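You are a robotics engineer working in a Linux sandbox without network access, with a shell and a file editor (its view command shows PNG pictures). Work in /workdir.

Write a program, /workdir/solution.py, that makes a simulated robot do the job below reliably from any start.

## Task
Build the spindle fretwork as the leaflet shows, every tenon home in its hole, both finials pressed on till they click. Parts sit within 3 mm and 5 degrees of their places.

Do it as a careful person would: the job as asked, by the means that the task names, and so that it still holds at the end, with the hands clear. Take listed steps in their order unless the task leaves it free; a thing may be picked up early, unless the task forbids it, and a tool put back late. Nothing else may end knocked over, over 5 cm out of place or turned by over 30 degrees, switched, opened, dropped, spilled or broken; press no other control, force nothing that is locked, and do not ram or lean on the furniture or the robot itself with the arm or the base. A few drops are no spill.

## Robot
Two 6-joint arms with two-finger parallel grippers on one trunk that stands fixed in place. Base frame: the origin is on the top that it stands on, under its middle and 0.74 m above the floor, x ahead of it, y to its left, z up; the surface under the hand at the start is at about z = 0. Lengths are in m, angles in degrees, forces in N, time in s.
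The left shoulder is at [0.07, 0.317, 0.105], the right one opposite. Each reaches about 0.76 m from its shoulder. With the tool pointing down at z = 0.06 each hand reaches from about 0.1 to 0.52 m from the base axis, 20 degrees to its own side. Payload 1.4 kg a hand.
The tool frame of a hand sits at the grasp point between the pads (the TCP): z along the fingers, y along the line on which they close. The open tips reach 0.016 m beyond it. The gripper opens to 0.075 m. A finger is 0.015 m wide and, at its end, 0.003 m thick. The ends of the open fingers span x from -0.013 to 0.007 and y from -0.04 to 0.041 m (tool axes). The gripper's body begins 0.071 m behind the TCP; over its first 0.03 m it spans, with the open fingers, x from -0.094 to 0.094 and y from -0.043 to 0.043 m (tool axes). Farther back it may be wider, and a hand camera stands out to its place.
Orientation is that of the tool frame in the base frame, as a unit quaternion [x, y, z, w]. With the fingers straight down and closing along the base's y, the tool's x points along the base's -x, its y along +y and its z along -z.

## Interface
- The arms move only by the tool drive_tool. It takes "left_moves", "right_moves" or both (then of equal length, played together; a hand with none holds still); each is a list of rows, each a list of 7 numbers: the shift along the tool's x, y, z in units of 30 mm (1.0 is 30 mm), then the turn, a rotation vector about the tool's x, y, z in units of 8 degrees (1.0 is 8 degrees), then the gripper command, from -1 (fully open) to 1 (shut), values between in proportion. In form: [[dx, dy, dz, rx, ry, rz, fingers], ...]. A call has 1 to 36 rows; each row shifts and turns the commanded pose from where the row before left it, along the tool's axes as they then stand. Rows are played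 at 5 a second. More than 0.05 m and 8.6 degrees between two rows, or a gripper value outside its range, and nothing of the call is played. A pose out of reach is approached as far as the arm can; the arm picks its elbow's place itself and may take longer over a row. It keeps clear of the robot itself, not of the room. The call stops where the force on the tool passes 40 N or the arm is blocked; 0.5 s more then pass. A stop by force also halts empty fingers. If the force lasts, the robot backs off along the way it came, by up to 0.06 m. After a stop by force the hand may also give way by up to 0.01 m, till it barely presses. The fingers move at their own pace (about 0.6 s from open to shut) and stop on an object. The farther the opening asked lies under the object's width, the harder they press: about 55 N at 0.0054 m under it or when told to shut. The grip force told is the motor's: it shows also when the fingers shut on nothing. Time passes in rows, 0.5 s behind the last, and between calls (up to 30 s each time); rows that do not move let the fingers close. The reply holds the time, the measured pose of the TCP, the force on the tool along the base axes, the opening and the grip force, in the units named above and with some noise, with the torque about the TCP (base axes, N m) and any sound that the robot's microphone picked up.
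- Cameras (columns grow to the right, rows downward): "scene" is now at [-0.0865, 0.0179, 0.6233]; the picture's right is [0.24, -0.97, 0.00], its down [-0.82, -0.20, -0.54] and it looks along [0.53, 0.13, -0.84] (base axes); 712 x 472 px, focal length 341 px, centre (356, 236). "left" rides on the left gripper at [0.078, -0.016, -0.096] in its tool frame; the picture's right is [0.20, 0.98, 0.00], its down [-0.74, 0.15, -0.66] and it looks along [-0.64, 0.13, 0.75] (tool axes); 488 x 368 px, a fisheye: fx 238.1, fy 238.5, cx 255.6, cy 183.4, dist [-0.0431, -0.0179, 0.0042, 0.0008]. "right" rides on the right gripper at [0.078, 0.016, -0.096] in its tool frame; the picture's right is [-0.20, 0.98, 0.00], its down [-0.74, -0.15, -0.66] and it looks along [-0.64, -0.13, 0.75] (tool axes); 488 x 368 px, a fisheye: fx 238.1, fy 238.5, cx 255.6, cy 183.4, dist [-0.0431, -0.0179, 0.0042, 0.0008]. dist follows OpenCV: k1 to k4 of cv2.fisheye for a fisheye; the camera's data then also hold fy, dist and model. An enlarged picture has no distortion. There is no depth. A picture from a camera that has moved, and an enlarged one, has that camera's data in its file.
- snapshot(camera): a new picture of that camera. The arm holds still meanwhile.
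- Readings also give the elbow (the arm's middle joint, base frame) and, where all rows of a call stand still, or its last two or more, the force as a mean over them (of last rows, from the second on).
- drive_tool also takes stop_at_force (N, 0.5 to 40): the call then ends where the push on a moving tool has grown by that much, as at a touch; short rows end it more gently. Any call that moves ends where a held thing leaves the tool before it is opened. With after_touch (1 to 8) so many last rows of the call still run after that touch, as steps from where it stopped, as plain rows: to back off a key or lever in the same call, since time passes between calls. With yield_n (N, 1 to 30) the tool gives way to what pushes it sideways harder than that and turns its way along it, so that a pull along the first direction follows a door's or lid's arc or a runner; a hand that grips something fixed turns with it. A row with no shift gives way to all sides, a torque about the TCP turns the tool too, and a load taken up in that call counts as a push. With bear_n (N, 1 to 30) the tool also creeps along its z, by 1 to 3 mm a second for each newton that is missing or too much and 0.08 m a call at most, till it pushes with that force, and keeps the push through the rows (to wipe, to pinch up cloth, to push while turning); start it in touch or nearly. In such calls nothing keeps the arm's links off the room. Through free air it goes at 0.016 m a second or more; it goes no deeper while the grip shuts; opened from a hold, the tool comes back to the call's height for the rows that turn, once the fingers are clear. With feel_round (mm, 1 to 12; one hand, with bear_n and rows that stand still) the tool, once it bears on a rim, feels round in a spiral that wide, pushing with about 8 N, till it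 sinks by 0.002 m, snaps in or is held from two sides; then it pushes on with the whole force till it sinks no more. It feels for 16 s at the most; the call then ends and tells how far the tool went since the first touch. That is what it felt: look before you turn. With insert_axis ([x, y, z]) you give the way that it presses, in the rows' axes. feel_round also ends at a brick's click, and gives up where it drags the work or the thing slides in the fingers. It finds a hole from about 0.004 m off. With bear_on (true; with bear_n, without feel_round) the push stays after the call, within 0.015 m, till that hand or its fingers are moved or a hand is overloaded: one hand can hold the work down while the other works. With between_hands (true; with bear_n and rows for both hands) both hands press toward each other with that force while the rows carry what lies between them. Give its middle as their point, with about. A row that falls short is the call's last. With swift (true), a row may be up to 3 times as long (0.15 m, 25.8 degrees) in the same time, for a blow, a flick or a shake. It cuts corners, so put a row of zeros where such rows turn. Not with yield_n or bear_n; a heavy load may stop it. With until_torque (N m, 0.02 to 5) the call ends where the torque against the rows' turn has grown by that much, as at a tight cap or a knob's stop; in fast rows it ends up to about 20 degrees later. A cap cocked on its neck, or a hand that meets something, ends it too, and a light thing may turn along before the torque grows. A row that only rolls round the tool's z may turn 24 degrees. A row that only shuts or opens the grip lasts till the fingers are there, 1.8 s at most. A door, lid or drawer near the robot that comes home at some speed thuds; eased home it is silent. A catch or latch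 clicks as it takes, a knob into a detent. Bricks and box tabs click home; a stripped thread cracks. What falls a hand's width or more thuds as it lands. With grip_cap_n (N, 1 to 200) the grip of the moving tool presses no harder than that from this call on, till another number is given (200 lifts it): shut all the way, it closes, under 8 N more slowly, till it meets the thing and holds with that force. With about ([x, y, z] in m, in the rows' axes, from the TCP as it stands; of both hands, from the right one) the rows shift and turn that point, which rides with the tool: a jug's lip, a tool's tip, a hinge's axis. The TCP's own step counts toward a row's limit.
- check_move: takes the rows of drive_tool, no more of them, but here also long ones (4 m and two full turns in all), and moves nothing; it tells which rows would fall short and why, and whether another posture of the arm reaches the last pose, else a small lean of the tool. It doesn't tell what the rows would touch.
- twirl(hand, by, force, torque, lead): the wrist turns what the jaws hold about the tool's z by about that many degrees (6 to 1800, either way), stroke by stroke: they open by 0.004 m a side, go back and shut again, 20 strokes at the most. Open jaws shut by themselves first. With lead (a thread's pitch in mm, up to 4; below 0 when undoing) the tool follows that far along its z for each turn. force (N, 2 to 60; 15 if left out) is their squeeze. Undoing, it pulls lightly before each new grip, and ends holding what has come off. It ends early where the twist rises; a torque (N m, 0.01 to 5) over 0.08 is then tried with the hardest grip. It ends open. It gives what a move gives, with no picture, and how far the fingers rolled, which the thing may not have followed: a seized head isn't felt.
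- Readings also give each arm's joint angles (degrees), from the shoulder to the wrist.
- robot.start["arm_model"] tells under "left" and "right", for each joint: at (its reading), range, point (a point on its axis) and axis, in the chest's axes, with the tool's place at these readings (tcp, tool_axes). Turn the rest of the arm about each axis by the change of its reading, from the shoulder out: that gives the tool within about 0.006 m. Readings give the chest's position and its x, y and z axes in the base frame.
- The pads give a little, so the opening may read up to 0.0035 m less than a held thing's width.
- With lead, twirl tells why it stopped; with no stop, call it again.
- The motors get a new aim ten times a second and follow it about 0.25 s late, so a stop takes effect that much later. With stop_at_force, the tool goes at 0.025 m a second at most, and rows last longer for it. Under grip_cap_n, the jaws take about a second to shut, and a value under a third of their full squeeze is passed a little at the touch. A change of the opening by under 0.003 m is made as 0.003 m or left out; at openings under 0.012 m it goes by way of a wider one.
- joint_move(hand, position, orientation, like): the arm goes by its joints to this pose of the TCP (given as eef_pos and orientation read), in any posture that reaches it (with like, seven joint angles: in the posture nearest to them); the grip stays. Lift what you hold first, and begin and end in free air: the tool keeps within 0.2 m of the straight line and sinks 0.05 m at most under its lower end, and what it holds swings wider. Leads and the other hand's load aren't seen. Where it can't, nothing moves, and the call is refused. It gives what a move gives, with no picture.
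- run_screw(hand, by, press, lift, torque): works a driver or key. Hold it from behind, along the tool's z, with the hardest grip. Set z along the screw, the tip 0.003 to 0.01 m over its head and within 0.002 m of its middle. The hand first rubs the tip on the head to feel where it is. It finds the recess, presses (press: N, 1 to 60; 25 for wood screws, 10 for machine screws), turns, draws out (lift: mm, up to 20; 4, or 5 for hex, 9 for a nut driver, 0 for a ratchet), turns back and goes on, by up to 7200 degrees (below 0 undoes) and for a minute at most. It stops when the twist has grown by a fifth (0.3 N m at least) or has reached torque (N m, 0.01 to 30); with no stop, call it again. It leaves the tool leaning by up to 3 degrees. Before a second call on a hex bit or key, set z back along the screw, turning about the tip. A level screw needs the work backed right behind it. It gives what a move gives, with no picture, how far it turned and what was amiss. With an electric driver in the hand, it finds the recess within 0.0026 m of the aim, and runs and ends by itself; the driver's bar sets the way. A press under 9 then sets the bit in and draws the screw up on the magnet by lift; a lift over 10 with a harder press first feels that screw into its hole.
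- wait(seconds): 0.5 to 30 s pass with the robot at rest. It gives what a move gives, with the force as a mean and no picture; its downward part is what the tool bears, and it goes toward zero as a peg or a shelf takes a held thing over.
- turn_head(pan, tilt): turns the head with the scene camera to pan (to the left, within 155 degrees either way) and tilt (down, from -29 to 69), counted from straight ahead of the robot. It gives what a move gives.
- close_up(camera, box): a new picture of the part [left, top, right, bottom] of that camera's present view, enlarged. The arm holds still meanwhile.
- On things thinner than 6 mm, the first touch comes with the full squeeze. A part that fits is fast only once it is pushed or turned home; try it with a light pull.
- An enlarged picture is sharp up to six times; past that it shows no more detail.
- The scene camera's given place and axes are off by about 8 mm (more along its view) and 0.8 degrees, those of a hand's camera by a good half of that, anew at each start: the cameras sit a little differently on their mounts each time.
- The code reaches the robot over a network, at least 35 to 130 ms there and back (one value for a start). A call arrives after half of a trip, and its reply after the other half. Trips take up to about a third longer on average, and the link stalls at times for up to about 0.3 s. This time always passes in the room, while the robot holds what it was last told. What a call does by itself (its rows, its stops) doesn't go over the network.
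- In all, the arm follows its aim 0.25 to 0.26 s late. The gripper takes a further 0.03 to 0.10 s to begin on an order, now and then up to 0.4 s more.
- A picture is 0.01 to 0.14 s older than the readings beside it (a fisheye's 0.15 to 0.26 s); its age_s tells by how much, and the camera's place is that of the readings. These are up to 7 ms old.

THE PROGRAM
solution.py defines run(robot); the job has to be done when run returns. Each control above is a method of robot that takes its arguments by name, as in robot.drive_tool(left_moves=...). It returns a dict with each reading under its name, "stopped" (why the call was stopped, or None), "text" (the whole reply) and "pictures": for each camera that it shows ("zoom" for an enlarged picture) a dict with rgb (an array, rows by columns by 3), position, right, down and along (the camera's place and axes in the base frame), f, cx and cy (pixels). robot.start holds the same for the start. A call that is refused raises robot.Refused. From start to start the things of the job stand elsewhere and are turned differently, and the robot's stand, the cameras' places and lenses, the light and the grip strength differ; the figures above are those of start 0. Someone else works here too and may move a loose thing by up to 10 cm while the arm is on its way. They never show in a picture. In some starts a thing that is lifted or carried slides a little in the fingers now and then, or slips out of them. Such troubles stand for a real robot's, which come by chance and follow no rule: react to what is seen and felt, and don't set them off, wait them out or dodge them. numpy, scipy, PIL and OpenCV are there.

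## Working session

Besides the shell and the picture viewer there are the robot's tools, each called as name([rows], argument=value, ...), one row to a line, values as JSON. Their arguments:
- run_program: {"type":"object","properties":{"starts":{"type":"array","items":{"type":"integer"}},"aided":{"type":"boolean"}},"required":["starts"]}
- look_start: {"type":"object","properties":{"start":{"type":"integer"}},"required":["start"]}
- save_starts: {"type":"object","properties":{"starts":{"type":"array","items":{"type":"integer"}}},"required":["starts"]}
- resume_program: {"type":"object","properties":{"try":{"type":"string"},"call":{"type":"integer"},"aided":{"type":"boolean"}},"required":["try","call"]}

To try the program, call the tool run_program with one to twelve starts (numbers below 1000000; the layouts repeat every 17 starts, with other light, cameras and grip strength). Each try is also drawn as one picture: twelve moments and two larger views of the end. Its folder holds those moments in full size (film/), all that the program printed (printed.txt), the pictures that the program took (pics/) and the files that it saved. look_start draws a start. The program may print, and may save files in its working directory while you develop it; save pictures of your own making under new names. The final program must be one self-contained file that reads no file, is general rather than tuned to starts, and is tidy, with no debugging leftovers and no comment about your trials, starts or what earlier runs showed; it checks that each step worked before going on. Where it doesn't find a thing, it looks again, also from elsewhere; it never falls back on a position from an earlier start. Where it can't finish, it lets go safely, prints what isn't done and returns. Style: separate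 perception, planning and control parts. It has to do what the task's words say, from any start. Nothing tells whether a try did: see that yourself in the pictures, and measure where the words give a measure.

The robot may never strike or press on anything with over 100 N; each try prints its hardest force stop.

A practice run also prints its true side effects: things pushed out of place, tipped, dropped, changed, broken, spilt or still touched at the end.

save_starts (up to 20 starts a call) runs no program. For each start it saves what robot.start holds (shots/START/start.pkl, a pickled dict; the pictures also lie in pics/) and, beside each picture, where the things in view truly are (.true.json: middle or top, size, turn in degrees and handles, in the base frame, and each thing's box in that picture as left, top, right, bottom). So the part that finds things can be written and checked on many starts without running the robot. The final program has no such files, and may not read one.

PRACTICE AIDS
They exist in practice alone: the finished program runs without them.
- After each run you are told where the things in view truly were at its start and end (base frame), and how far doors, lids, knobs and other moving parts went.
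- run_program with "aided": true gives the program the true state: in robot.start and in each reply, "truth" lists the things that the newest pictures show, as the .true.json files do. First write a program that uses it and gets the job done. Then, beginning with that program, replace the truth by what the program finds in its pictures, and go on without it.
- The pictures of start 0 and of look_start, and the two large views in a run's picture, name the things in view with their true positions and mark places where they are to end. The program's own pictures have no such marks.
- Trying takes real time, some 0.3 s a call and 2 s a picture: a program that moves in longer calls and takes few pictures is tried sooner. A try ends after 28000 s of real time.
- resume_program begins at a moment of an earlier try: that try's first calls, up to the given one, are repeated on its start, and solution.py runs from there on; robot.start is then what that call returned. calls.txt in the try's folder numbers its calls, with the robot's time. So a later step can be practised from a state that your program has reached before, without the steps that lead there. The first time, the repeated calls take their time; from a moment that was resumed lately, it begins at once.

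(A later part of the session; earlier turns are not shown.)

```bash
cd /workdir; wc -l src/*.py exp/*.py
```

```text
   334 src/a_geometry.py
   119 src/b_arm.py
   200 src/c1_align.py
   262 src/c2_belief.py
   144 src/c3_eyes.py
   143 src/c4_find.py
   325 src/d_plan.py
   155 src/e_control.py
   159 src/f1_survey.py
   183 src/f2_handling.py
   168 src/g_job.py
    99 exp/base.py
     1 exp/blob.py
    13 exp/cal0.py
    22 exp/common.py
    65 exp/dev.py
    24 exp/dry.py
    22 exp/e1.py
    17 exp/e10.py
    21 exp/e11.py
    14 exp/e12.py
    13 exp/e13.py
    23 exp/e14.py
    18 exp/e15.py
    17 exp/e16.py
    15 exp/e17.py
    22 exp/e18.py
    11 exp/e19.py
    35 exp/e2.py
     6 exp/e20.py
     5 exp/e21.py
    20 exp/e3.py
    32 exp/e4.py
    33 exp/e5.py
    14 exp/f3.py
    39 exp/f3b.py
    21 exp/f4.py
    24 exp/f5.py
    53 exp/f6.py
    20 exp/f7.py
    17 exp/f8.py
     9 exp/k1.py
    11 exp/k10.py
    15 exp/k11.py
    40 exp/k12.py
    61 exp/k13.py
    12 exp/k14.py
    21 exp/k2.py
     7 exp/k3.py
    13 exp/k4.py
     6 exp/k5.py
    10 exp/k6.py
    20 exp/k7.py
    52 exp/k8.py
     9 exp/k9.py
    15 exp/lib.py
    16 exp/mont.py
    11 exp/rect.py
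    19 exp/t1.py
    23 exp/t2.py
    18 exp/t3.py
    16 exp/t4.py
    21 exp/t5.py
    30 exp/t6.py
    23 exp/truthworld.py
    78 exp/vis.py
  3484 total
```

```bash
cd /workdir; cat src/a_geometry.py src/b_arm.py
```

```text
"""Builds the spindle fretwork: posts, spindles, dowels, balls, top rail, finials.

Parts of this file: geometry, arm model, perception, planning, control, the job.
Lengths are in metres and angles in radians unless a name says otherwise.
Poses are 4 x 4 matrices; small changes of pose are (shift, rotation vector).
"""
import functools
import itertools

import cv2
import numpy as np
from scipy.spatial import ConvexHull
from scipy.spatial.distance import cdist
from scipy.spatial.transform import Rotation

# ======================================================================================
# Geometry
# ======================================================================================

MM = 1e-3
DEG = np.pi / 180
UP = np.array([0.0, 0.0, 1.0])
OUTLINE, CREASE, RIM, GREY = range(4)


def unit(v):
    return v / (np.linalg.norm(v, axis=-1, keepdims=True) + 1e-12)


def heading(angle):
    return np.array([np.cos(angle), np.sin(angle), 0.0])


def rot_x(a):
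    c, s = np.cos(a), np.sin(a)
    return np.array([[1, 0, 0], [0, c, -s], [0, s, c]])


def rot_y(a):
    c, s = np.cos(a), np.sin(a)
    return np.array([[c, 0, s], [0, 1, 0], [-s, 0, c]])


def rot_z(a):
    c, s = np.cos(a), np.sin(a)
    return np.array([[c, -s, 0], [s, c, 0], [0, 0, 1]])


def rot_exp(w):
    return cv2.Rodrigues(np.array(w, float))[0]


def rot_log(R):
    w = 0.5 * np.array([R[2, 1] - R[1, 2], R[0, 2] - R[2, 0], R[1, 0] - R[0, 1]])
    sine, cosine = np.linalg.norm(w), (np.trace(R) - 1) / 2
    if cosine < -0.9:
        return Rotation.from_matrix(R).as_rotvec()
    return w if sine < 1e-9 else w * np.arctan2(sine, cosine) / sine


def angle_between(a, b):
    return np.arctan2(np.linalg.norm(np.cross(a, b)), np.dot(a, b))


def rot_onto(a, b):
    """The shortest turn that takes direction a to direction b."""
    axis = np.cross(a, b)
    if np.linalg.norm(axis) < 1e-9:
        axis = np.cross(a, [0.6, 0.8, 0.0]) + np.cross(a, [0.0, 0.0, 0.1])
    return rot_exp(unit(axis) * angle_between(a, b))


def pose(R=None, p=None):
    T = np.eye(4)
    if R is not None:
        T[:3, :3] = R
    if p is not None:
        T[:3, 3] = p
    return T


def inverse(T):
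    return pose(T[:3, :3].T, -T[:3, :3].T @ T[:3, 3])


def carry(T, points):
    return np.asarray(points, float) @ T[:3, :3].T + T[:3, 3]


def pose_exp(change):
    return pose(rot_exp(change[3:]), change[:3])


def pose_log(T):
    return np.r_[T[:3, 3], rot_log(T[:3, :3])]


def shifted(T, shift):
    return pose(T[:3, :3], T[:3, 3] + shift)


def blend(A, B, t):
    turn = rot_log(A[:3, :3].T @ B[:3, :3])
    return pose(A[:3, :3] @ rot_exp(t * turn), (1 - t) * A[:3, 3] + t * B[:3, 3])


def spread(shift, turn):
    """Covariance of a pose from its deviations in mm and degrees (one or three of each)."""
    return np.diag(np.r_[np.ones(3) * shift * MM, np.ones(3) * turn * DEG] ** 2)


def respread(cov, T):
    """Covariance of pose F @ T, given that of pose F."""
    R, p = T[:3, :3], T[:3, 3]
    A = np.zeros((6, 6))
    A[:3, :3] = A[3:, 3:] = R.T
    A[:3, 3:] = R.T @ np.cross(np.eye(3), p).T
    return A @ cov @ A.T


class Turned:
    """A solid of revolution about z. The profile (radius, height; mm) runs counter-clockwise."""

    CELL = 0.25 * MM
    BORDER = 25 * MM

    def __init__(self, profile):
        self.profile = np.array(profile, float) * MM
        self.steps = np.diff(self.profile, axis=0)
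        self.normals = unit(self.steps[:, ::-1] * [1, -1])
        self.radius = self.profile[:, 0].max()
        self.low, self.high = self.profile[:, 1].min(), self.profile[:, 1].max()
        self.middle = np.array([0, 0, (self.low + self.high) / 2])
        self.reach = np.hypot(self.radius, (self.high - self.low) / 2)
        self.field = self._distance_field()

    def _distance_field(self):
        r, h = np.meshgrid(np.arange(0, self.radius + self.BORDER, self.CELL),
                           np.arange(self.low - self.BORDER, self.high + self.BORDER, self.CELL))
        nearest, inside = np.full(r.shape, np.inf), np.zeros(r.shape, bool)
        for (r0, h0), (dr, dh) in zip(self.profile, self.steps):
            t = np.clip(((r - r0) * dr + (h - h0) * dh) / (dr * dr + dh * dh), 0, 1)
            nearest = np.minimum(nearest, np.hypot(r - r0 - t * dr, h - h0 - t * dh))
            if dh:
                inside ^= ((h0 > h) != (h0 + dh > h)) & (r < r0 + (h - h0) * dr / dh)
        return np.where(inside, -nearest, nearest)

    def distance(self, points):
        r = np.hypot(points[..., 0], points[..., 1]) / self.CELL
        h = (points[..., 2] - self.low + self.BORDER) / self.CELL
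        col = np.clip(np.rint(r), 0, self.field.shape[1] - 1)
        row = np.clip(np.rint(h), 0, self.field.shape[0] - 1)
        return self.field[row.astype(int), col.astype(int)] + 0.8 * self.CELL * np.hypot(r - col, h - row)

    def hides(self, eye, points, margin):
        """Which points have their line of sight to the eye cut by this solid, grown by margin."""
        ray, size = eye - points, self.radius + max(margin, 0)
        a = (ray[:, :2] ** 2).sum(1) + 1e-12
        mid = -(ray[:, :2] * points[:, :2]).sum(1) / a
        half = np.sqrt(np.maximum(mid ** 2 - ((points[:, :2] ** 2).sum(1) - size ** 2) / a, 0))
        ends = (np.array([self.low - margin, self.high + margin]) - points[:, 2:]) / (ray[:, 2:] + 1e-12)
        first = np.maximum(np.maximum(mid - half, ends.min(1)), 2 * max(margin, 0) / np.linalg.norm(ray, axis=1))
        last = np.minimum(np.minimum(mid + half, ends.max(1)), 1)
        hit = last > first
        t = first[hit, None] + (last - first)[hit, None] * np.linspace(0.02, 0.98, 20)
        hit[hit] = self.distance(points[hit, None] + t[..., None] * ray[hit, None]).min(1, initial=1) < margin
        return hit

    def contour(self, eye, step):
        """Edge points seen from the eye: (points, tangents, outward directions, kinds)."""
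        away, bearing = max(np.hypot(eye[0], eye[1]), 1e-6), np.arctan2(eye[1], eye[0])
        count, ring = len(self.steps), np.allclose(self.profile[0], self.profile[-1])
        pieces = []

        def spin(rh, angles):
            return np.c_[rh[..., 0] * np.cos(angles), rh[..., 0] * np.sin(angles), rh[..., 1] + 0 * angles]

        for i, (start, run, normal) in enumerate(zip(self.profile, self.steps, self.normals)):
            if normal[0] > 0.05:
                cosine = (normal @ start - normal[1] * eye[2]) / (normal[0] * away)
                n = max(1, round(np.linalg.norm(run) / step))
                for side in (-1, 1) if abs(cosine) < 0.97 else ():
                    angles = np.full(n, bearing + side * np.arccos(cosine))
                    along = start + run * ((np.arange(n) + 0.5) / n)[:, None]
                    pieces.append((spin(along, angles), spin(run, angles), spin(normal, angles), np.full(n, OUTLINE)))
            if i == 0 and not ring:
                continue
            before = self.normals[(i - 1) % count]
            bend = np.arctan2(before[0] * normal[1] - before[1] * normal[0], before @ normal)
            n = max(12, round(2 * np.pi * start[0] / step))
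            angles = (np.arange(n) + 0.5) * 2 * np.pi / n
            sight = np.c_[away * np.cos(angles) - start[0], np.full(n, eye[2] - start[1])]
            facing = sight @ np.array([before, normal]).T > 0
            bore = min(before[0], normal[0]) < -0.95
            outline = (facing[:, 0] != facing[:, 1]) & (bend > 0)
            crease = facing.all(1) & (bend > 0) & (bore or bend > 60 * DEG)
            keep = outline | crease
            angles = angles[keep] + bearing
            outward = np.array([-1.0, 0.0]) if bore else before + normal
            kinds = np.where(bore, RIM, np.where(outline[keep], OUTLINE, CREASE))
            pieces.append((spin(start, angles), spin(np.array([1.0, 0.0]), angles + np.pi / 2),
                           spin(outward, angles), kinds))
        pieces = [np.concatenate(column) for column in zip(*pieces)]
        seen = ~self.hides(eye, pieces[0], -0.3 * MM)
        return [column[seen] for column in pieces]

    def spheres(self):
        """Balls (x, y, z, radius) that stand in for the solid in clearance checks."""
        heights = np.linspace(self.low + 4 * MM, self.high - 4 * MM, max(2, int((self.high - self.low) / (8 * MM))))
        probes = np.c_[np.full(len(heights), self.radius), 0 * heights, heights]
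        return np.c_[probes * UP, self.radius - np.maximum(self.distance(probes), 0)]


class Convex:
    """The convex hull of some corners."""

    def __init__(self, corners):
        self.corners = np.array(corners, float)
        self.faces = np.unique(ConvexHull(self.corners).equations.round(7), axis=0)
        self.middle = (self.corners.min(0) + self.corners.max(0)) / 2
        self.reach = np.linalg.norm(self.corners - self.middle, axis=1).max()

    def distance(self, points):
        return (points @ self.faces[:, :3].T + self.faces[:, 3]).max(-1)

    def hides(self, eye, points, margin):
        ray = eye - points
        height = points @ self.faces[:, :3].T + self.faces[:, 3] - margin
        slope = ray @ self.faces[:, :3].T + 1e-12
        t = -height / slope
        first = np.maximum(np.where(slope < 0, t, 0).max(1), 4 * max(margin, 0) / np.linalg.norm(ray, axis=1))
        return np.minimum(np.where(slope > 0, t, 1).min(1), 1) > first


class Bar(Convex):
    """A block, long in x, with its origin under its middle and a row of holes in its top."""

    def __init__(self, size, holes=(), bore=0.0):
        self.size = np.array(size, float) * MM
        self.half = self.size / 2
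        self.holes = np.array([[x * MM, 0, self.size[2]] for x in holes]).reshape(-1, 3)
        self.bore = bore * MM
        super().__init__(np.array(list(itertools.product((-1, 1), (-1, 1), (0, 2)))) * self.half)

    def distance(self, points):
        beyond = np.abs(points - self.middle) - self.half
        return np.linalg.norm(np.maximum(beyond, 0), axis=-1) + np.minimum(beyond.max(-1), 0)

    def contour(self, eye, step):
        axes, sight, pieces = np.eye(3), eye - self.middle, []
        for a, sb, sc in itertools.product(range(3), (-1, 1), (-1, 1)):
            b, c = (a + 1) % 3, (a + 2) % 3
            facing = int(sb * sight[b] > self.half[b]) + int(sc * sight[c] > self.half[c])
            if facing:
                n = max(4, round(self.size[a] / step / (2 if a == 0 else 1)))
                outward = sb * axes[b] + sc * axes[c]
                along = ((np.arange(n) + 0.5) / n * 2 - 1)[:, None] * axes[a]
                pieces.append((self.middle + (along + outward) * self.half, np.tile(axes[a], (n, 1)),
                               np.tile(outward, (n, 1)), np.full(n, OUTLINE if facing == 1 else CREASE)))
        n = max(12, round(2 * np.pi * self.bore / step))
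        spokes = np.array([heading(a) for a in np.arange(n) * 2 * np.pi / n])
        for hole in self.holes if sight[2] > self.half[2] else ():
            pieces.append((hole + self.bore * spokes, np.cross(UP, spokes), -spokes, np.full(n, RIM)))
        return [np.concatenate(column) for column in zip(*pieces)]

    def spheres(self):
        r = self.half[2]
        grid = itertools.product(np.linspace(r - self.half[0], self.half[0] - r, 25), (r - self.half[1], 0, self.half[1] - r))
        return np.array([[x, y, r, r] for x, y in grid])


class Jaws:
    """The outline of both open fingers in the tool's frame, as the hand's camera sees it; corners are those of one (mm)."""

    def __init__(self, corners):
        self.corners = [np.array(corners) * (1, sign, 1) * MM for sign in (-1, 1)]
        self.middle, self.reach = np.zeros(3), 50 * MM

    def contour(self, eye, step):
        pieces = []
        for corners in self.corners:
            for start, end in zip(corners, corners[1:]):
                n = max(2, round(np.linalg.norm(end - start) / step / (1 if end[2] + start[2] > 0 else 2)))
                points = start + (end - start) * ((np.arange(n) + 0.5) / n)[:, None]
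                pieces.append((points, np.tile(unit(end - start), (n, 1)), points - corners.mean(0), np.full(n, GREY)))
        return [np.concatenate(column) for column in zip(*pieces)]


class Cloud:
    """A set of balls (x, y, z, radius)."""

    def __init__(self, balls):
        self.balls = np.asarray(balls, float)
        self.middle = self.balls[:, :3].mean(0)
        self.reach = (np.linalg.norm(self.balls[:, :3] - self.middle, axis=1) + self.balls[:, 3]).max()

    def distance(self, points):
        return (cdist(points, self.balls[:, :3]) - self.balls[:, 3]).min(1)

    def hides(self, eye, points, margin):
        rays, centres = unit(points - eye), self.balls[:, :3] - eye
        along = rays @ centres.T
        near = (centres ** 2).sum(1) - along ** 2 < (self.balls[:, 3] + margin) ** 2
        return (near & (along > 0) & (along < np.linalg.norm(points - eye, axis=1)[:, None])).any(1)


# The kit. Rods have their origin at the lower shoulder, balls in the middle, finials at the mouth.
TENON = [(0, -19), (3.3, -19), (5, -16), (5, 0)]
TIP = [(5, 138), (2.6, 143), (0, 143)]


def dowel_shape(collar):
    return Turned(TENON + [(8.8, 0), (8.8, 8.2), (6.5, 13.7), (6.5, collar - 6), (9.5, collar - 2), (9.5, collar),
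                           (5, collar)] + TIP)


SHAPES = {
    "post": Turned(TENON + [(14, 0), (14, 26), (9, 33.4), (12.4, 50), (12.4, 80), (9, 97), (14, 104.2), (14, 130),
                            (4.7, 130), (4.7, 155), (2.4, 160), (0, 160)]),
    "spindle": Turned(TENON + [(8.6, 0), (8.8, 12.3), (6, 18.3), (11.5, 40), (6, 87.7), (9, 96.6), (7, 103.8), (7, 129),
                               (5, 129)] + TIP),
    "low dowel": dowel_shape(30),
    "high dowel": dowel_shape(72),
    "ball": Turned([(5.3, -11.5), (6.8, -13)] + [(15 * np.cos(a), 15 * np.sin(a)) for a in np.linspace(-60, 60, 11) * DEG]
                   + [(6.8, 13), (5.3, 11.5), (5.3, -11.5)]),
    "finial": Turned([(0, 14), (5.2, 14), (5.2, 1), (6.2, 0), (12, 0), (12, 12.3), (8, 16), (12, 24.4), (9, 33.7), (1.2, 41),
                      (0, 41)]),
    "bottom rail": Bar((350, 70, 24), range(-150, 151, 50), 5.3),
    "top rail": Bar((350, 40, 18), range(-150, 151, 50), 5.5),
    "rack": Bar((260, 60, 26), (-99, -33, 33, 99), 5.3),
    "fingers": Jaws([(-44.8, 39.2, -28), (-6.9, 37.2, 14.3), (4.4, 37.8, 16.7), (6.4, 39.8, 15), (5.8, 44.9, -11.4),
                     (6.1, 57.3, -42)]),
}
RODS = ("post", "spindle", "low dowel", "high dowel")


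# ======================================================================================
# The arm's build
# ======================================================================================

SIDES = {"left": 1.0, "right": -1.0}
LOWEST = np.array([-148, -88, 2, -88, -88, -118]) * DEG
HIGHEST = np.array([148, 118, 175, 88, 88, 118]) * DEG
SHOULDER, UPPER_ARM, FOREARM, WRIST, TCP = np.array(
    [(20, 0, 0), (0, 0, 264), (-60, 0, 245), (0, 0, 74), (44, 0, 166.3)]) * MM
JOINTS = [(np.zeros(3), 2), (SHOULDER, 1), (UPPER_ARM, 1), (FOREARM, 1), (WRIST, 0), (np.zeros(3), 2)]
JOINT_GIVE = np.array([0, 0, 0, 1, 1, 1]) / 5.5  # radians per N m; only the wrist is soft enough to count
PARKED = {side: np.array([128 * sign, 5, 72, 85, 0, 0]) * DEG for side, sign in SIDES.items()}
AT_WORK = np.array([0, 25, 73, 82, 0, 0]) * DEG
WIDEST_GAP = 75 * MM


def arm_foot(side):
    return np.array([0.06, 0.3 * SIDES[side], 0.105])


def link_poses(side, joints):
    """The frames behind each of the six joints and the tool's frame, for one or many postures."""
    cosines, sines = np.cos(joints), np.sin(joints)
    frames = [pose(p=arm_foot(side))]
    for k, (offset, axis) in enumerate(JOINTS):
        a, b = (axis + 1) % 3, (axis + 2) % 3
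        step = np.zeros(cosines.shape[:-1] + (4, 4))
        step[..., axis, axis] = step[..., 3, 3] = 1
        step[..., a, a] = step[..., b, b] = cosines[..., k]
        step[..., a, b], step[..., b, a], step[..., :3, 3] = -sines[..., k], sines[..., k], offset
        frames.append(frames[-1] @ step)
    return frames[1:] + [frames[-1] @ pose(p=TCP)]


def tool_pose(side, joints):
    return link_poses(side, joints)[-1]


def joints_for(side, T):
    """The posture that brings the tool to pose T, or None if that is too far away."""
    wrist = T[:3, 3] - T[:3, :3] @ TCP - arm_foot(side)
    yaw = np.arctan2(wrist[1], wrist[0])
    R = rot_z(-yaw) @ T[:3, :3]
    swing, pitch = -np.arcsin(np.clip(R[1, 2], -1, 1)), np.arctan2(R[0, 2], R[2, 2])
    pitch += 2 * np.pi if pitch < -np.pi / 2 else 0
    rest = rot_x(-swing) @ rot_y(-pitch) @ R
    out = np.hypot(wrist[0], wrist[1]) - SHOULDER[0] - WRIST[2] * np.sin(pitch)
    high = wrist[2] - WRIST[2] * np.cos(pitch)
    upper, fore = UPPER_ARM[2], np.linalg.norm(FOREARM)
    cosine = (out ** 2 + high ** 2 - upper ** 2 - fore ** 2) / (2 * upper * fore)
    if abs(cosine) > 1:
        return None
    bend = np.arccos(cosine)
    lean = np.arctan2(out, high) - np.arctan2(fore * np.sin(bend), upper + fore * cosine)
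    elbow = bend + np.arctan2(-FOREARM[0], FOREARM[2])
    return np.array([yaw, lean, elbow, pitch - lean - elbow, swing, np.arctan2(rest[1, 0], rest[0, 0])])


def joint_room(side, joints):
    """How far (radians) postures stay from the joints' stops, a straight elbow and the arm's own axis."""
    wrist = link_poses(side, joints)[4][..., :2, 3] - arm_foot(side)[:2]
    outward = wrist[..., 0] * np.cos(joints[..., 0]) + wrist[..., 1] * np.sin(joints[..., 0])
    stops = np.minimum(joints - LOWEST, HIGHEST - joints).min(-1)
    return np.minimum(stops, np.minimum((joints[..., 2] - 28 * DEG) / 2, (outward - 0.06) / 0.2))


def joint_levers(side, joints):
    """The torque on each joint for each component of a force at the TCP and a torque about it."""
    frames = link_poses(side, joints)
    axes = np.array([frame[:3, axis] for frame, (_, axis) in zip(frames, JOINTS)])
    return np.c_[np.cross(axes, frames[-1][:3, 3] - np.array(frames[:6])[:, :3, 3]), axes]


def string_of_balls(start, end, count):
    return np.linspace(start, end, count) * MM


LINK_BALLS = {
    0: string_of_balls((0, 0, -70, 48), (20, 0, 0, 55), 3),
    1: string_of_balls((0, 0, 40, 45), (0, 0, 264, 48), 7),
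    2: string_of_balls((-45, 0, 20, 45), (-60, 0, 245, 40), 8),
    3: np.r_[string_of_balls((-35, 0, 35, 36), (-35, 0, 74, 36), 2), string_of_balls((-70, 0, 74, 34), (0, 0, 74, 36), 2)],
}
POLE = Cloud(string_of_balls((0, 0, 0, 50), (0, 0, 600, 45), 16))

# A finger in rows from tip to root: z, least x, greatest x, thickness (mm, tool frame).
FINGER = np.array([(16, -5, 4, 3), (0, -18, 5, 4.5), (-16, -34, 6, 7.5), (-62, -94, 8, 22)], float)


def finger_hulls(gap):
    """Both fingers as convex pieces in the tool's frame."""
    return [Convex([(x * MM, sign * (gap / 2 + y * MM), z * MM)
                    for z, least, most, thick in rows for x in (least, most) for y in (0, thick)])
            for sign in (-1, 1) for rows in (FINGER[:3], FINGER[2:])]


@functools.lru_cache(maxsize=None)
def hand_balls(side, gap_mm):
    """Balls that stand in for the hand, in the tool's frame; the camera and its stalk come last."""
    balls = []
    for z in (14.5, 9, 3, -4, -12, -21, -31, -42, -54):
        least, most, thick = (np.interp(-z, -FINGER[:, 0], FINGER[:, k]) for k in (1, 2, 3))
        across = np.linspace(least + thick / 2, most - thick / 2, 2 + int((most - least) / max(thick, 8)))
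        balls += [(x, sign * (gap_mm + thick) / 2, z, thick / 2) for x in across for sign in (-1, 1)]
    half = max(32, gap_mm / 2 + 14)
    balls += [(x, y, -79, 16) for x in np.linspace(-80, -7, 4) for y in np.linspace(-half, half, 5)]
    balls += [(-44, 0, z, 33) for z in (-105, -130)]
    balls += list(np.linspace((-5, 0, -123, 8), (88, -16 * SIDES[side], -106, 8), 9)) + [(88, -16 * SIDES[side], -106, 18)]
    return np.array(balls) * MM


def arm_balls(side, joints, gap, load=()):
    """Centres (postures by balls by 3) and radii for the whole arm; load holds further balls in the tool's frame."""
    frames = link_poses(side, np.atleast_2d(joints))
    groups = {**LINK_BALLS, 6: np.r_[hand_balls(side, round(gap / MM)), np.reshape(load, (-1, 4))]}
    centres = [balls[:, :3] @ frames[k][:, :3, :3].transpose(0, 2, 1) + frames[k][:, None, :3, 3] for k, balls in groups.items()]
    return np.concatenate(centres, 1), np.concatenate([balls[:, 3] for balls in groups.values()])
```

```bash
cd /workdir; cat src/d_plan.py
```

```text
# ======================================================================================
# Planning
# ======================================================================================

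class Trouble(Exception):
    """A step did not go as planned; it may be tried anew."""


TRAVEL_CLEARANCE = 22 * MM
BACK_OFF = 45 * MM
STEP_BACK = 25 * MM
HOVER = 7 * MM


class Fence:
    """The space known to be free of other things: over the kit, widening upward, and high up round the arms' feet."""

    CEILING = 0.63
    DISCS = np.array([(x, y * sign) for x, y in ((0.06, 0.3), (-0.14, 0.38)) for sign in (-1, 1)])

    def __init__(self, ground):
        feet = [arm_foot(side)[:2] for side in SIDES]
        self.sides = ConvexHull(np.array(ground + feet)).equations if ground else None

    def distance(self, points):
        """How far inside the points are."""
        flat, z = points[:, :2], points[:, 2]
        inside = np.minimum(0.27 - cdist(flat, self.DISCS).min(1), z - 0.2)
        if self.sides is not None:
            inside = np.maximum(inside, 15 * MM + 0.3 * z - (flat @ self.sides[:, :2].T + self.sides[:, 2]).max(1))
        return np.minimum(inside, self.CEILING - z)


class Obstacles:
    """What one arm, with a given finger gap and whatever it holds, has to keep clear of."""

    def __init__(self, world, arm, gap, loaded=True, ignore=()):
        self.arm, self.gap, self.fence = arm, gap, Fence(world.ground)
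        held = world.riders(arm)
        self.load = np.zeros((0, 4))
        for thing in held if loaded else ():
            balls = thing.shape.spheres()
            self.load = np.r_[self.load, np.c_[carry(relative(arm, thing), balls[:, :3]), balls[:, 3]]]
        self.solids = [(thing.shape, thing.pose()) for thing in world.things if thing not in held and thing not in ignore]
        self.solids += [(other.body(PARKED[side]), np.eye(4)) for side, other in world.arms.items() if other is not arm]
        self.solids.append((POLE, np.eye(4)))

    def add(self, shape, T):
        self.solids.append((shape, T))
        return self

    def clearance(self, joints, table_factor=1.0):
        """For each posture, the least distance to anything (up to 40 mm) and how far the arm is inside the fence."""
        centres, radii = self.arm.balls_at(joints, self.gap, self.load)
        trunk = len(LINK_BALLS[0]) + len(LINK_BALLS[1])
        hand = trunk + len(LINK_BALLS[2]) + len(LINK_BALLS[3])
        own = np.linalg.norm(centres[:, hand::3, None] - centres[:, None, :trunk], axis=3) - radii[hand::3, None] - radii[:trunk]
        fenced = self.fence.distance(centres[:, trunk:].reshape(-1, 3)).reshape(len(centres), -1) - radii[trunk:]
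        centres, radii = centres[:, len(LINK_BALLS[0]) + 2:], radii[len(LINK_BALLS[0]) + 2:]
        points, radii = centres.reshape(-1, 3), np.tile(radii, len(centres))
        room = np.minimum(table_factor * (points[:, 2] - radii), 40 * MM)
        for shape, T in self.solids:
            near = ((points - carry(T, shape.middle)) ** 2).sum(1) < (shape.reach + radii + 40 * MM) ** 2
            if near.any():
                room[near] = np.minimum(room[near], shape.distance(carry(inverse(T), points[near])) - radii[near])
        return np.array([np.minimum(room.reshape(len(centres), -1).min(1), own.min((1, 2)) + 5 * MM), fenced.min(1)])


def joint_travel(change):
    """Roughly how far (m) the hand moves with a change of posture."""
    return np.linalg.norm(change * [0.45, 0.45, 0.4, 0.35, 0.3, 0.2], axis=-1)


def between(a, b, step):
    return np.linspace(a, b, 2 + int(joint_travel(b - a) / step))


def find_route(obstacles, start, goal):
    """Postures from start to goal between which the arm can move freely: two random trees that grow together."""
    ends, side = np.array([start, goal]), obstacles.arm.side
    tight, least_room = obstacles.clearance(ends), min(joint_room(side, ends).min() - 0.01, 0)

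    def free(a, b):
        path = between(a, b, 10 * MM)
        away = joint_travel(path[:, None] - ends)
        needed = (tight[:, None] - [[[1.5 * MM]], [[5 * MM]]] + 0.15 * np.maximum(away - 0.02, 0)).min(2)
        needed = np.minimum(needed, [[TRAVEL_CLEARANCE], [0]])
        return (joint_room(side, path) >= least_room).all() and (obstacles.clearance(path) >= needed).all()

    def nearest(tree, posture):
        return tree[joint_travel(np.array([branch[-1] for branch in tree]) - posture).argmin()]

    if free(start, goal):
        return [start, goal]
    rng, trees = np.random.default_rng(0), ([[start]], [[goal]])
    for attempt in range(1200):
        grown, other = trees[attempt % 2], trees[1 - attempt % 2]
        sample = start + rng.random() * (goal - start) + rng.normal((0, -12, -15, 0, 0, 0), (20, 20, 25, 25, 20, 25)) * DEG
        branch = nearest(grown, sample)
        tip = branch[-1] + (sample - branch[-1]) * min(1, rng.uniform(0.03, 0.2) / joint_travel(sample - branch[-1]))
        if free(branch[-1], tip):
            grown.append(branch + [tip])
            if free(tip, nearest(other, tip)[-1]):
                route = grown[-1] + nearest(other, tip)[::-1]
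                return shorten(route[::-1] if attempt % 2 else route, free)
    raise Trouble("no free way for the %s arm" % side)


def shorten(route, free):
    route = [route[0]] + [posture for a, b in zip(route, route[1:]) for posture in between(a, b, 0.06)[1:]]
    short, at = [route[0]], 0
    while at < len(route) - 1:
        at = next((k for k in range(len(route) - 1, at + 1, -1) if free(route[at], route[k])), at + 1)
        short.append(route[at])
    return short


class Grip:
    """A way to hold a part: a point of it (mm) lies between the pads, depth beyond the TCP; the tilt counts from its z."""

    def __init__(self, point, depth, tilt_deg, width, merit, pinch=True):
        self.tool = pose(rot_y(np.pi - tilt_deg * DEG), np.array(point) * MM) @ pose(p=-depth * MM * UP)
        self.depth, self.width, self.merit, self.pinch = depth * MM, width * MM, merit, pinch
        self.opening = self.width + (16 if pinch else 7) * MM


def grips_for(kind):
    """A little tilt keeps the soft wrist right above the part; much tilt is for parts that lie on their side."""
    if kind == "top rail":
        return [Grip((along, 0, 9), 9.5, tilt, 40, -abs(along) / 40 - abs(tilt) / 60)
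                for along in range(-125, 126, 25) for tilt in (-32, -20, 10, 20, 32)]
    steep = (55, 62, 70, 80, 90, -90, -80, -70)
    if kind == "finial":
        return [Grip((0, 0, 7), 6.5, tilt, 24, -abs(abs(tilt) - 70) / 25) for tilt in steep]
    if kind == "ball":
        return [Grip((0, 0, 0), 5.5, tilt, 29, -abs(tilt - 22) / 15) for tilt in (12, 16, 20, 25, 30, 36, 45, *steep[:5])]
    height, width = {"post": (112, 28), "spindle": (119, 14)}.get(kind, (114, 10))
    return ([Grip((0, 0, height), 0, tilt, width, -abs(tilt - 14) / 12) for tilt in (12, 16, 20, 25, 30, 38)]
            + [Grip((0, 0, height), 5 if kind == "post" else 11, tilt, width, -3 - abs(tilt) / 30) for tilt in steep])


def presses_for(kind):
    """Ways to bear on a part that is already on its seat; a ball is pushed by the finger tips astride its dowel."""
    if kind == "ball":
        return [Grip((0, 0, 14), 16, tilt, 13, -tilt / 10, pinch=False) for tilt in (16, 22, 26, 30, 34, 38, 44)]
    if kind == "finial":
        return [Grip((0, 0, 22), 0, tilt, 24, -abs(tilt - 11) / 4) for tilt in (9, 11, 13, 15, 17, 20, 24)]
    return [grip for grip in grips_for(kind) if grip.tool[2, 2] < -0.8]


def twins(kind):
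    """The turns that leave a part looking the same."""
    turns = [pose(rot_z(a * DEG)) for a in range(0, 360, 180 if kind == "top rail" else 10)]
    return turns + [turn @ pose(rot_x(np.pi)) for turn in turns] if kind == "ball" else turns


def backed_off(tool, distance=BACK_OFF):
    return shifted(tool, -distance * tool[:3, 2])


def approach(tool):
    return [tool, backed_off(tool, BACK_OFF / 2), backed_off(tool)]


def best_station(obstacles, ways, least=1.5 * MM):
    """Of several ways (lists of tool poses), the one with most room: (merit, its number), or None."""
    arm, numbers, postures = obstacles.arm, [], []
    for number, way in enumerate(ways):
        joints = list(itertools.takewhile(lambda found: found is not None, map(arm.joints_at, way)))
        if len(joints) == len(way):
            numbers.append(number)
            postures.append(joints)
    if not numbers:
        return None
    postures = np.array(postures)
    room = joint_room(arm.side, postures).min(1)
    usable = room > (1 * DEG if least else -1 * DEG)
    if not usable.any():
        return None
    numbers, postures, room = np.array(numbers)[usable], postures[usable], room[usable]
    clearance, fenced = obstacles.clearance(postures.reshape(-1, 6), 4.0).reshape(2, len(postures), -1).min(2)
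    merit = (-6 * np.exp(-clearance / (4 * MM)) - 2 * np.exp(-room / (3 * DEG)) + np.minimum(fenced, 0) / (15 * MM)
             - (postures[:, 0, 4] / (45 * DEG)) ** 2 - 0.4 * (postures[:, 0, 5] / (90 * DEG)) ** 2)
    merit[clearance < least] = -np.inf
    return (merit.max(), numbers[merit.argmax()]) if np.isfinite(merit.max()) else None


class Seat:
    """Where a part belongs: a place on its base, entered from above over the stroke (mm) and let go of at the slack."""

    def __init__(self, kind, base, place, stroke, slack=0.0):
        self.kind, self.base, self.place = kind, base, place
        self.stroke, self.slack, self.unknowns = stroke * MM, slack * MM, base.unknowns

    def pose(self):
        return self.base.pose() @ self.place

    def height_of(self, part):
        """How far a part stands above this seat; a rail by its higher end."""
        return carry(relative(self, part), part.ends() * [1, 1, 0])[:, 2].max()

    def tool_for(self, part, height, like):
        """The tool's pose, turned as little as can be from like, that has a held part at a height above this seat."""
        held, goal = part.place.value, self.pose()
        R = like[:3, :3] @ held[:3, :3]
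        for axis in (2, 0) if isinstance(part.shape, Bar) else (2,):
            R = rot_onto(R[:, axis], goal[:3, axis] * np.sign(R[:, axis] @ goal[:3, axis])) @ R
        return pose(R, goal[:3, 3] + height * (UP if self.base is TABLE else goal[:3, 2])) @ inverse(held)


class Plan:
    """One arm's way to go about a part: the grip and the tool's pose in the frame of the part or of its seat."""

    def __init__(self, arm, part, grip, tool, merit):
        self.arm, self.part, self.grip, self.tool, self.merit = arm, part, grip, tool, merit


def best_plan(plans):
    return max(filter(None, plans), key=lambda plan: plan.merit, default=None)


def plan_taking(world, arm, part, start, grip):
    """The best way to take up a part that lies at the pose start with this grip, or None."""
    tools = [turn @ grip.tool for turn in twins(part.kind) if (start @ turn @ grip.tool)[2, 2] < -0.3]
    obstacles = Obstacles(world, arm, grip.opening, loaded=False, ignore=[part]).add(part.shape, start)
    best = best_station(obstacles, [approach(start @ tool) for tool in tools])
    return best and Plan(arm, part, grip, tools[best[1]], best[0])


def plan_leaving(world, arm, part, seat, grip, tool):
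    """The best way to seat a part that is held like that (the tool's pose in the part's frame), or None."""
    released = shifted(seat.pose(), seat.slack * UP)
    tools, ways = [], []
    for turned in (turn @ tool for turn in twins(part.kind)):
        hover = arm.joints_at(shifted(seat.pose() @ turned, (seat.stroke + HOVER) * UP))
        if hover is not None and joint_room(arm.side, hover) > 2 * DEG:
            tools.append(turned)
            ways.append(approach(released @ turned))
    obstacles = Obstacles(world, arm, grip.opening, loaded=False, ignore=[part]).add(part.shape, released)
    best = best_station(obstacles, ways)
    return best and Plan(arm, part, grip, tools[best[1]], best[0])


def plan_transfer(world, arm, part, start, seat):
    """The best way for this arm to take a part from the pose start so that it can bring it to the seat, or None."""
    plans = []
    for grip in grips_for(part.kind):
        take = plan_taking(world, arm, part, start, grip)
        leave = take and plan_leaving(world, arm, part, seat, grip, grip.tool)
        if leave:
            plans.append(Plan(arm, part, grip, take.tool, grip.merit + take.merit + leave.merit))
    return best_plan(plans)


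def plan_pressing(world, arm, part, seat):
    """The best way for this arm to press a part from where it is down into its seat, or None."""
    plans, obstacles = [], functools.partial(Obstacles, world, arm, ignore=[part])
    start = shifted(seat.pose(), max(seat.height_of(part), 0) * UP)
    for grip in presses_for(part.kind):
        tools = [turn @ grip.tool for turn in twins(part.kind) if turn[2, 2] > 0]
        ways = [[T @ tool for T in (seat.pose(), blend(seat.pose(), start, 0.5), start)]
                + [backed_off(T @ tool, STEP_BACK) for T in (seat.pose(), start)] for tool in tools]
        best = best_station(obstacles(grip.opening), ways)
        if best:
            plans.append(Plan(arm, part, grip, tools[best[1]], grip.merit + best[0]))
    return best_plan(plans)


def free_holes(world, rack):
    return [hole for hole in rack.shape.holes
            if all(np.linalg.norm(rod.place.value[:2, 3] - hole[:2]) > 10 * MM for rod in world.all_on(rack))]


def rests_for(world, part):
    """Seats in which a part can be put aside: free holes of the racks for a rod, free spots on the table for any."""
    racks = world.all_of("rack") if part.kind in RODS else []
    seats = [Seat(part.kind, rack, pose(p=hole), 19) for rack in racks for hole in free_holes(world, rack)]
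    others = [thing for thing in world.things if thing is not part and thing.parent is TABLE]
    fence, balls = Fence(world.ground), part.shape.spheres()
    for spot, yaw in itertools.product(WORK_AREA[8::16, ::16].reshape(-1, 3), range(0, 1 if part.kind == "ball" else 360, 45)):
        if part.kind == "top rail":
            T = pose(rot_z(yaw * DEG), spot)
        else:
            T = resting(part.kind, spot, 0 if part.kind == "ball" else 90 * DEG, yaw * DEG, 0, 0)[1]
        points = carry(T, balls[:, :3])
        room = min([fence.distance(points).min() - 10 * MM, POLE.distance(points).min() - 30 * MM]
                   + [np.linalg.norm(points - arm_foot(side) * [1, 1, 0], axis=1).min() - 0.08 for side in SIDES]
                   + [thing.shape.distance(carry(inverse(thing.pose()), points)).min() for thing in others])
        if room > balls[:, 3].max() + 22 * MM:
            seats.append(Seat(part.kind, TABLE, T, 12))
    return seats


def plan_relay(world, part, seat, tries=60):
    """Where to put a part down on the way so that it can be taken anew for its seat: (first plan, rest), or None."""
    rests, choices = rests_for(world, part), []
    np.random.default_rng(0).shuffle(rests)
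    rests.sort(key=lambda rest: np.linalg.norm(rest.pose()[:2, 3] - seat.pose()[:2, 3]) // 0.2 - (rest.base is not TABLE))
    for rest in rests[:tries]:
        second = best_plan(plan_transfer(world, arm, part, rest.pose(), seat) for arm in world.arms.values())
        first = second and best_plan(plan_transfer(world, arm, part, part.pose(), rest) for arm in world.arms.values())
        if first:
            choices.append((first.merit + 2 * second.merit, first, rest))
        if len(choices) == 6:
            break
    return max(choices, key=lambda choice: choice[0])[1:] if choices else None


def plan_viewpoint(world, arm, target, swing_deg, tilt_deg, distance, lowest=0.24):
    """A posture, as near to the wish as can be, in which the hand's camera sees the target ahead of the fingers."""
    eye, outward = world.cameras[arm.side].mount.value[:3, 3], target - arm_foot(arm.side)
    obstacles, choices = Obstacles(world, arm, arm.gap), []
    for swing, tilt, away, aside in itertools.product(range(-75, 76, 15), range(15, 66, 10), np.arange(0.2, 0.6, 0.05), (0, 18)):
        R = rot_z(np.arctan2(outward[1], outward[0]) + swing * DEG) @ rot_y(np.pi - tilt * DEG)
        tool = pose(R, target - R @ (eye + away * rot_y(-(aside + 4) * DEG)[:, 2]))
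        joints = arm.joints_at(tool) if tool[2, 3] >= lowest else None
        if joints is not None and joint_room(arm.side, joints) > 3 * DEG:
            wish = np.array([(swing - swing_deg) / 20, (tilt - tilt_deg) / 20, (away - distance) / 0.08, 1 - aside / 18])
            choices.append((wish @ wish, joints))
    for _, joints in sorted(choices, key=lambda choice: choice[0]):
        if (obstacles.clearance(joints)[:, 0] > (35 * MM, 0)).all():
            return joints
    return None
```

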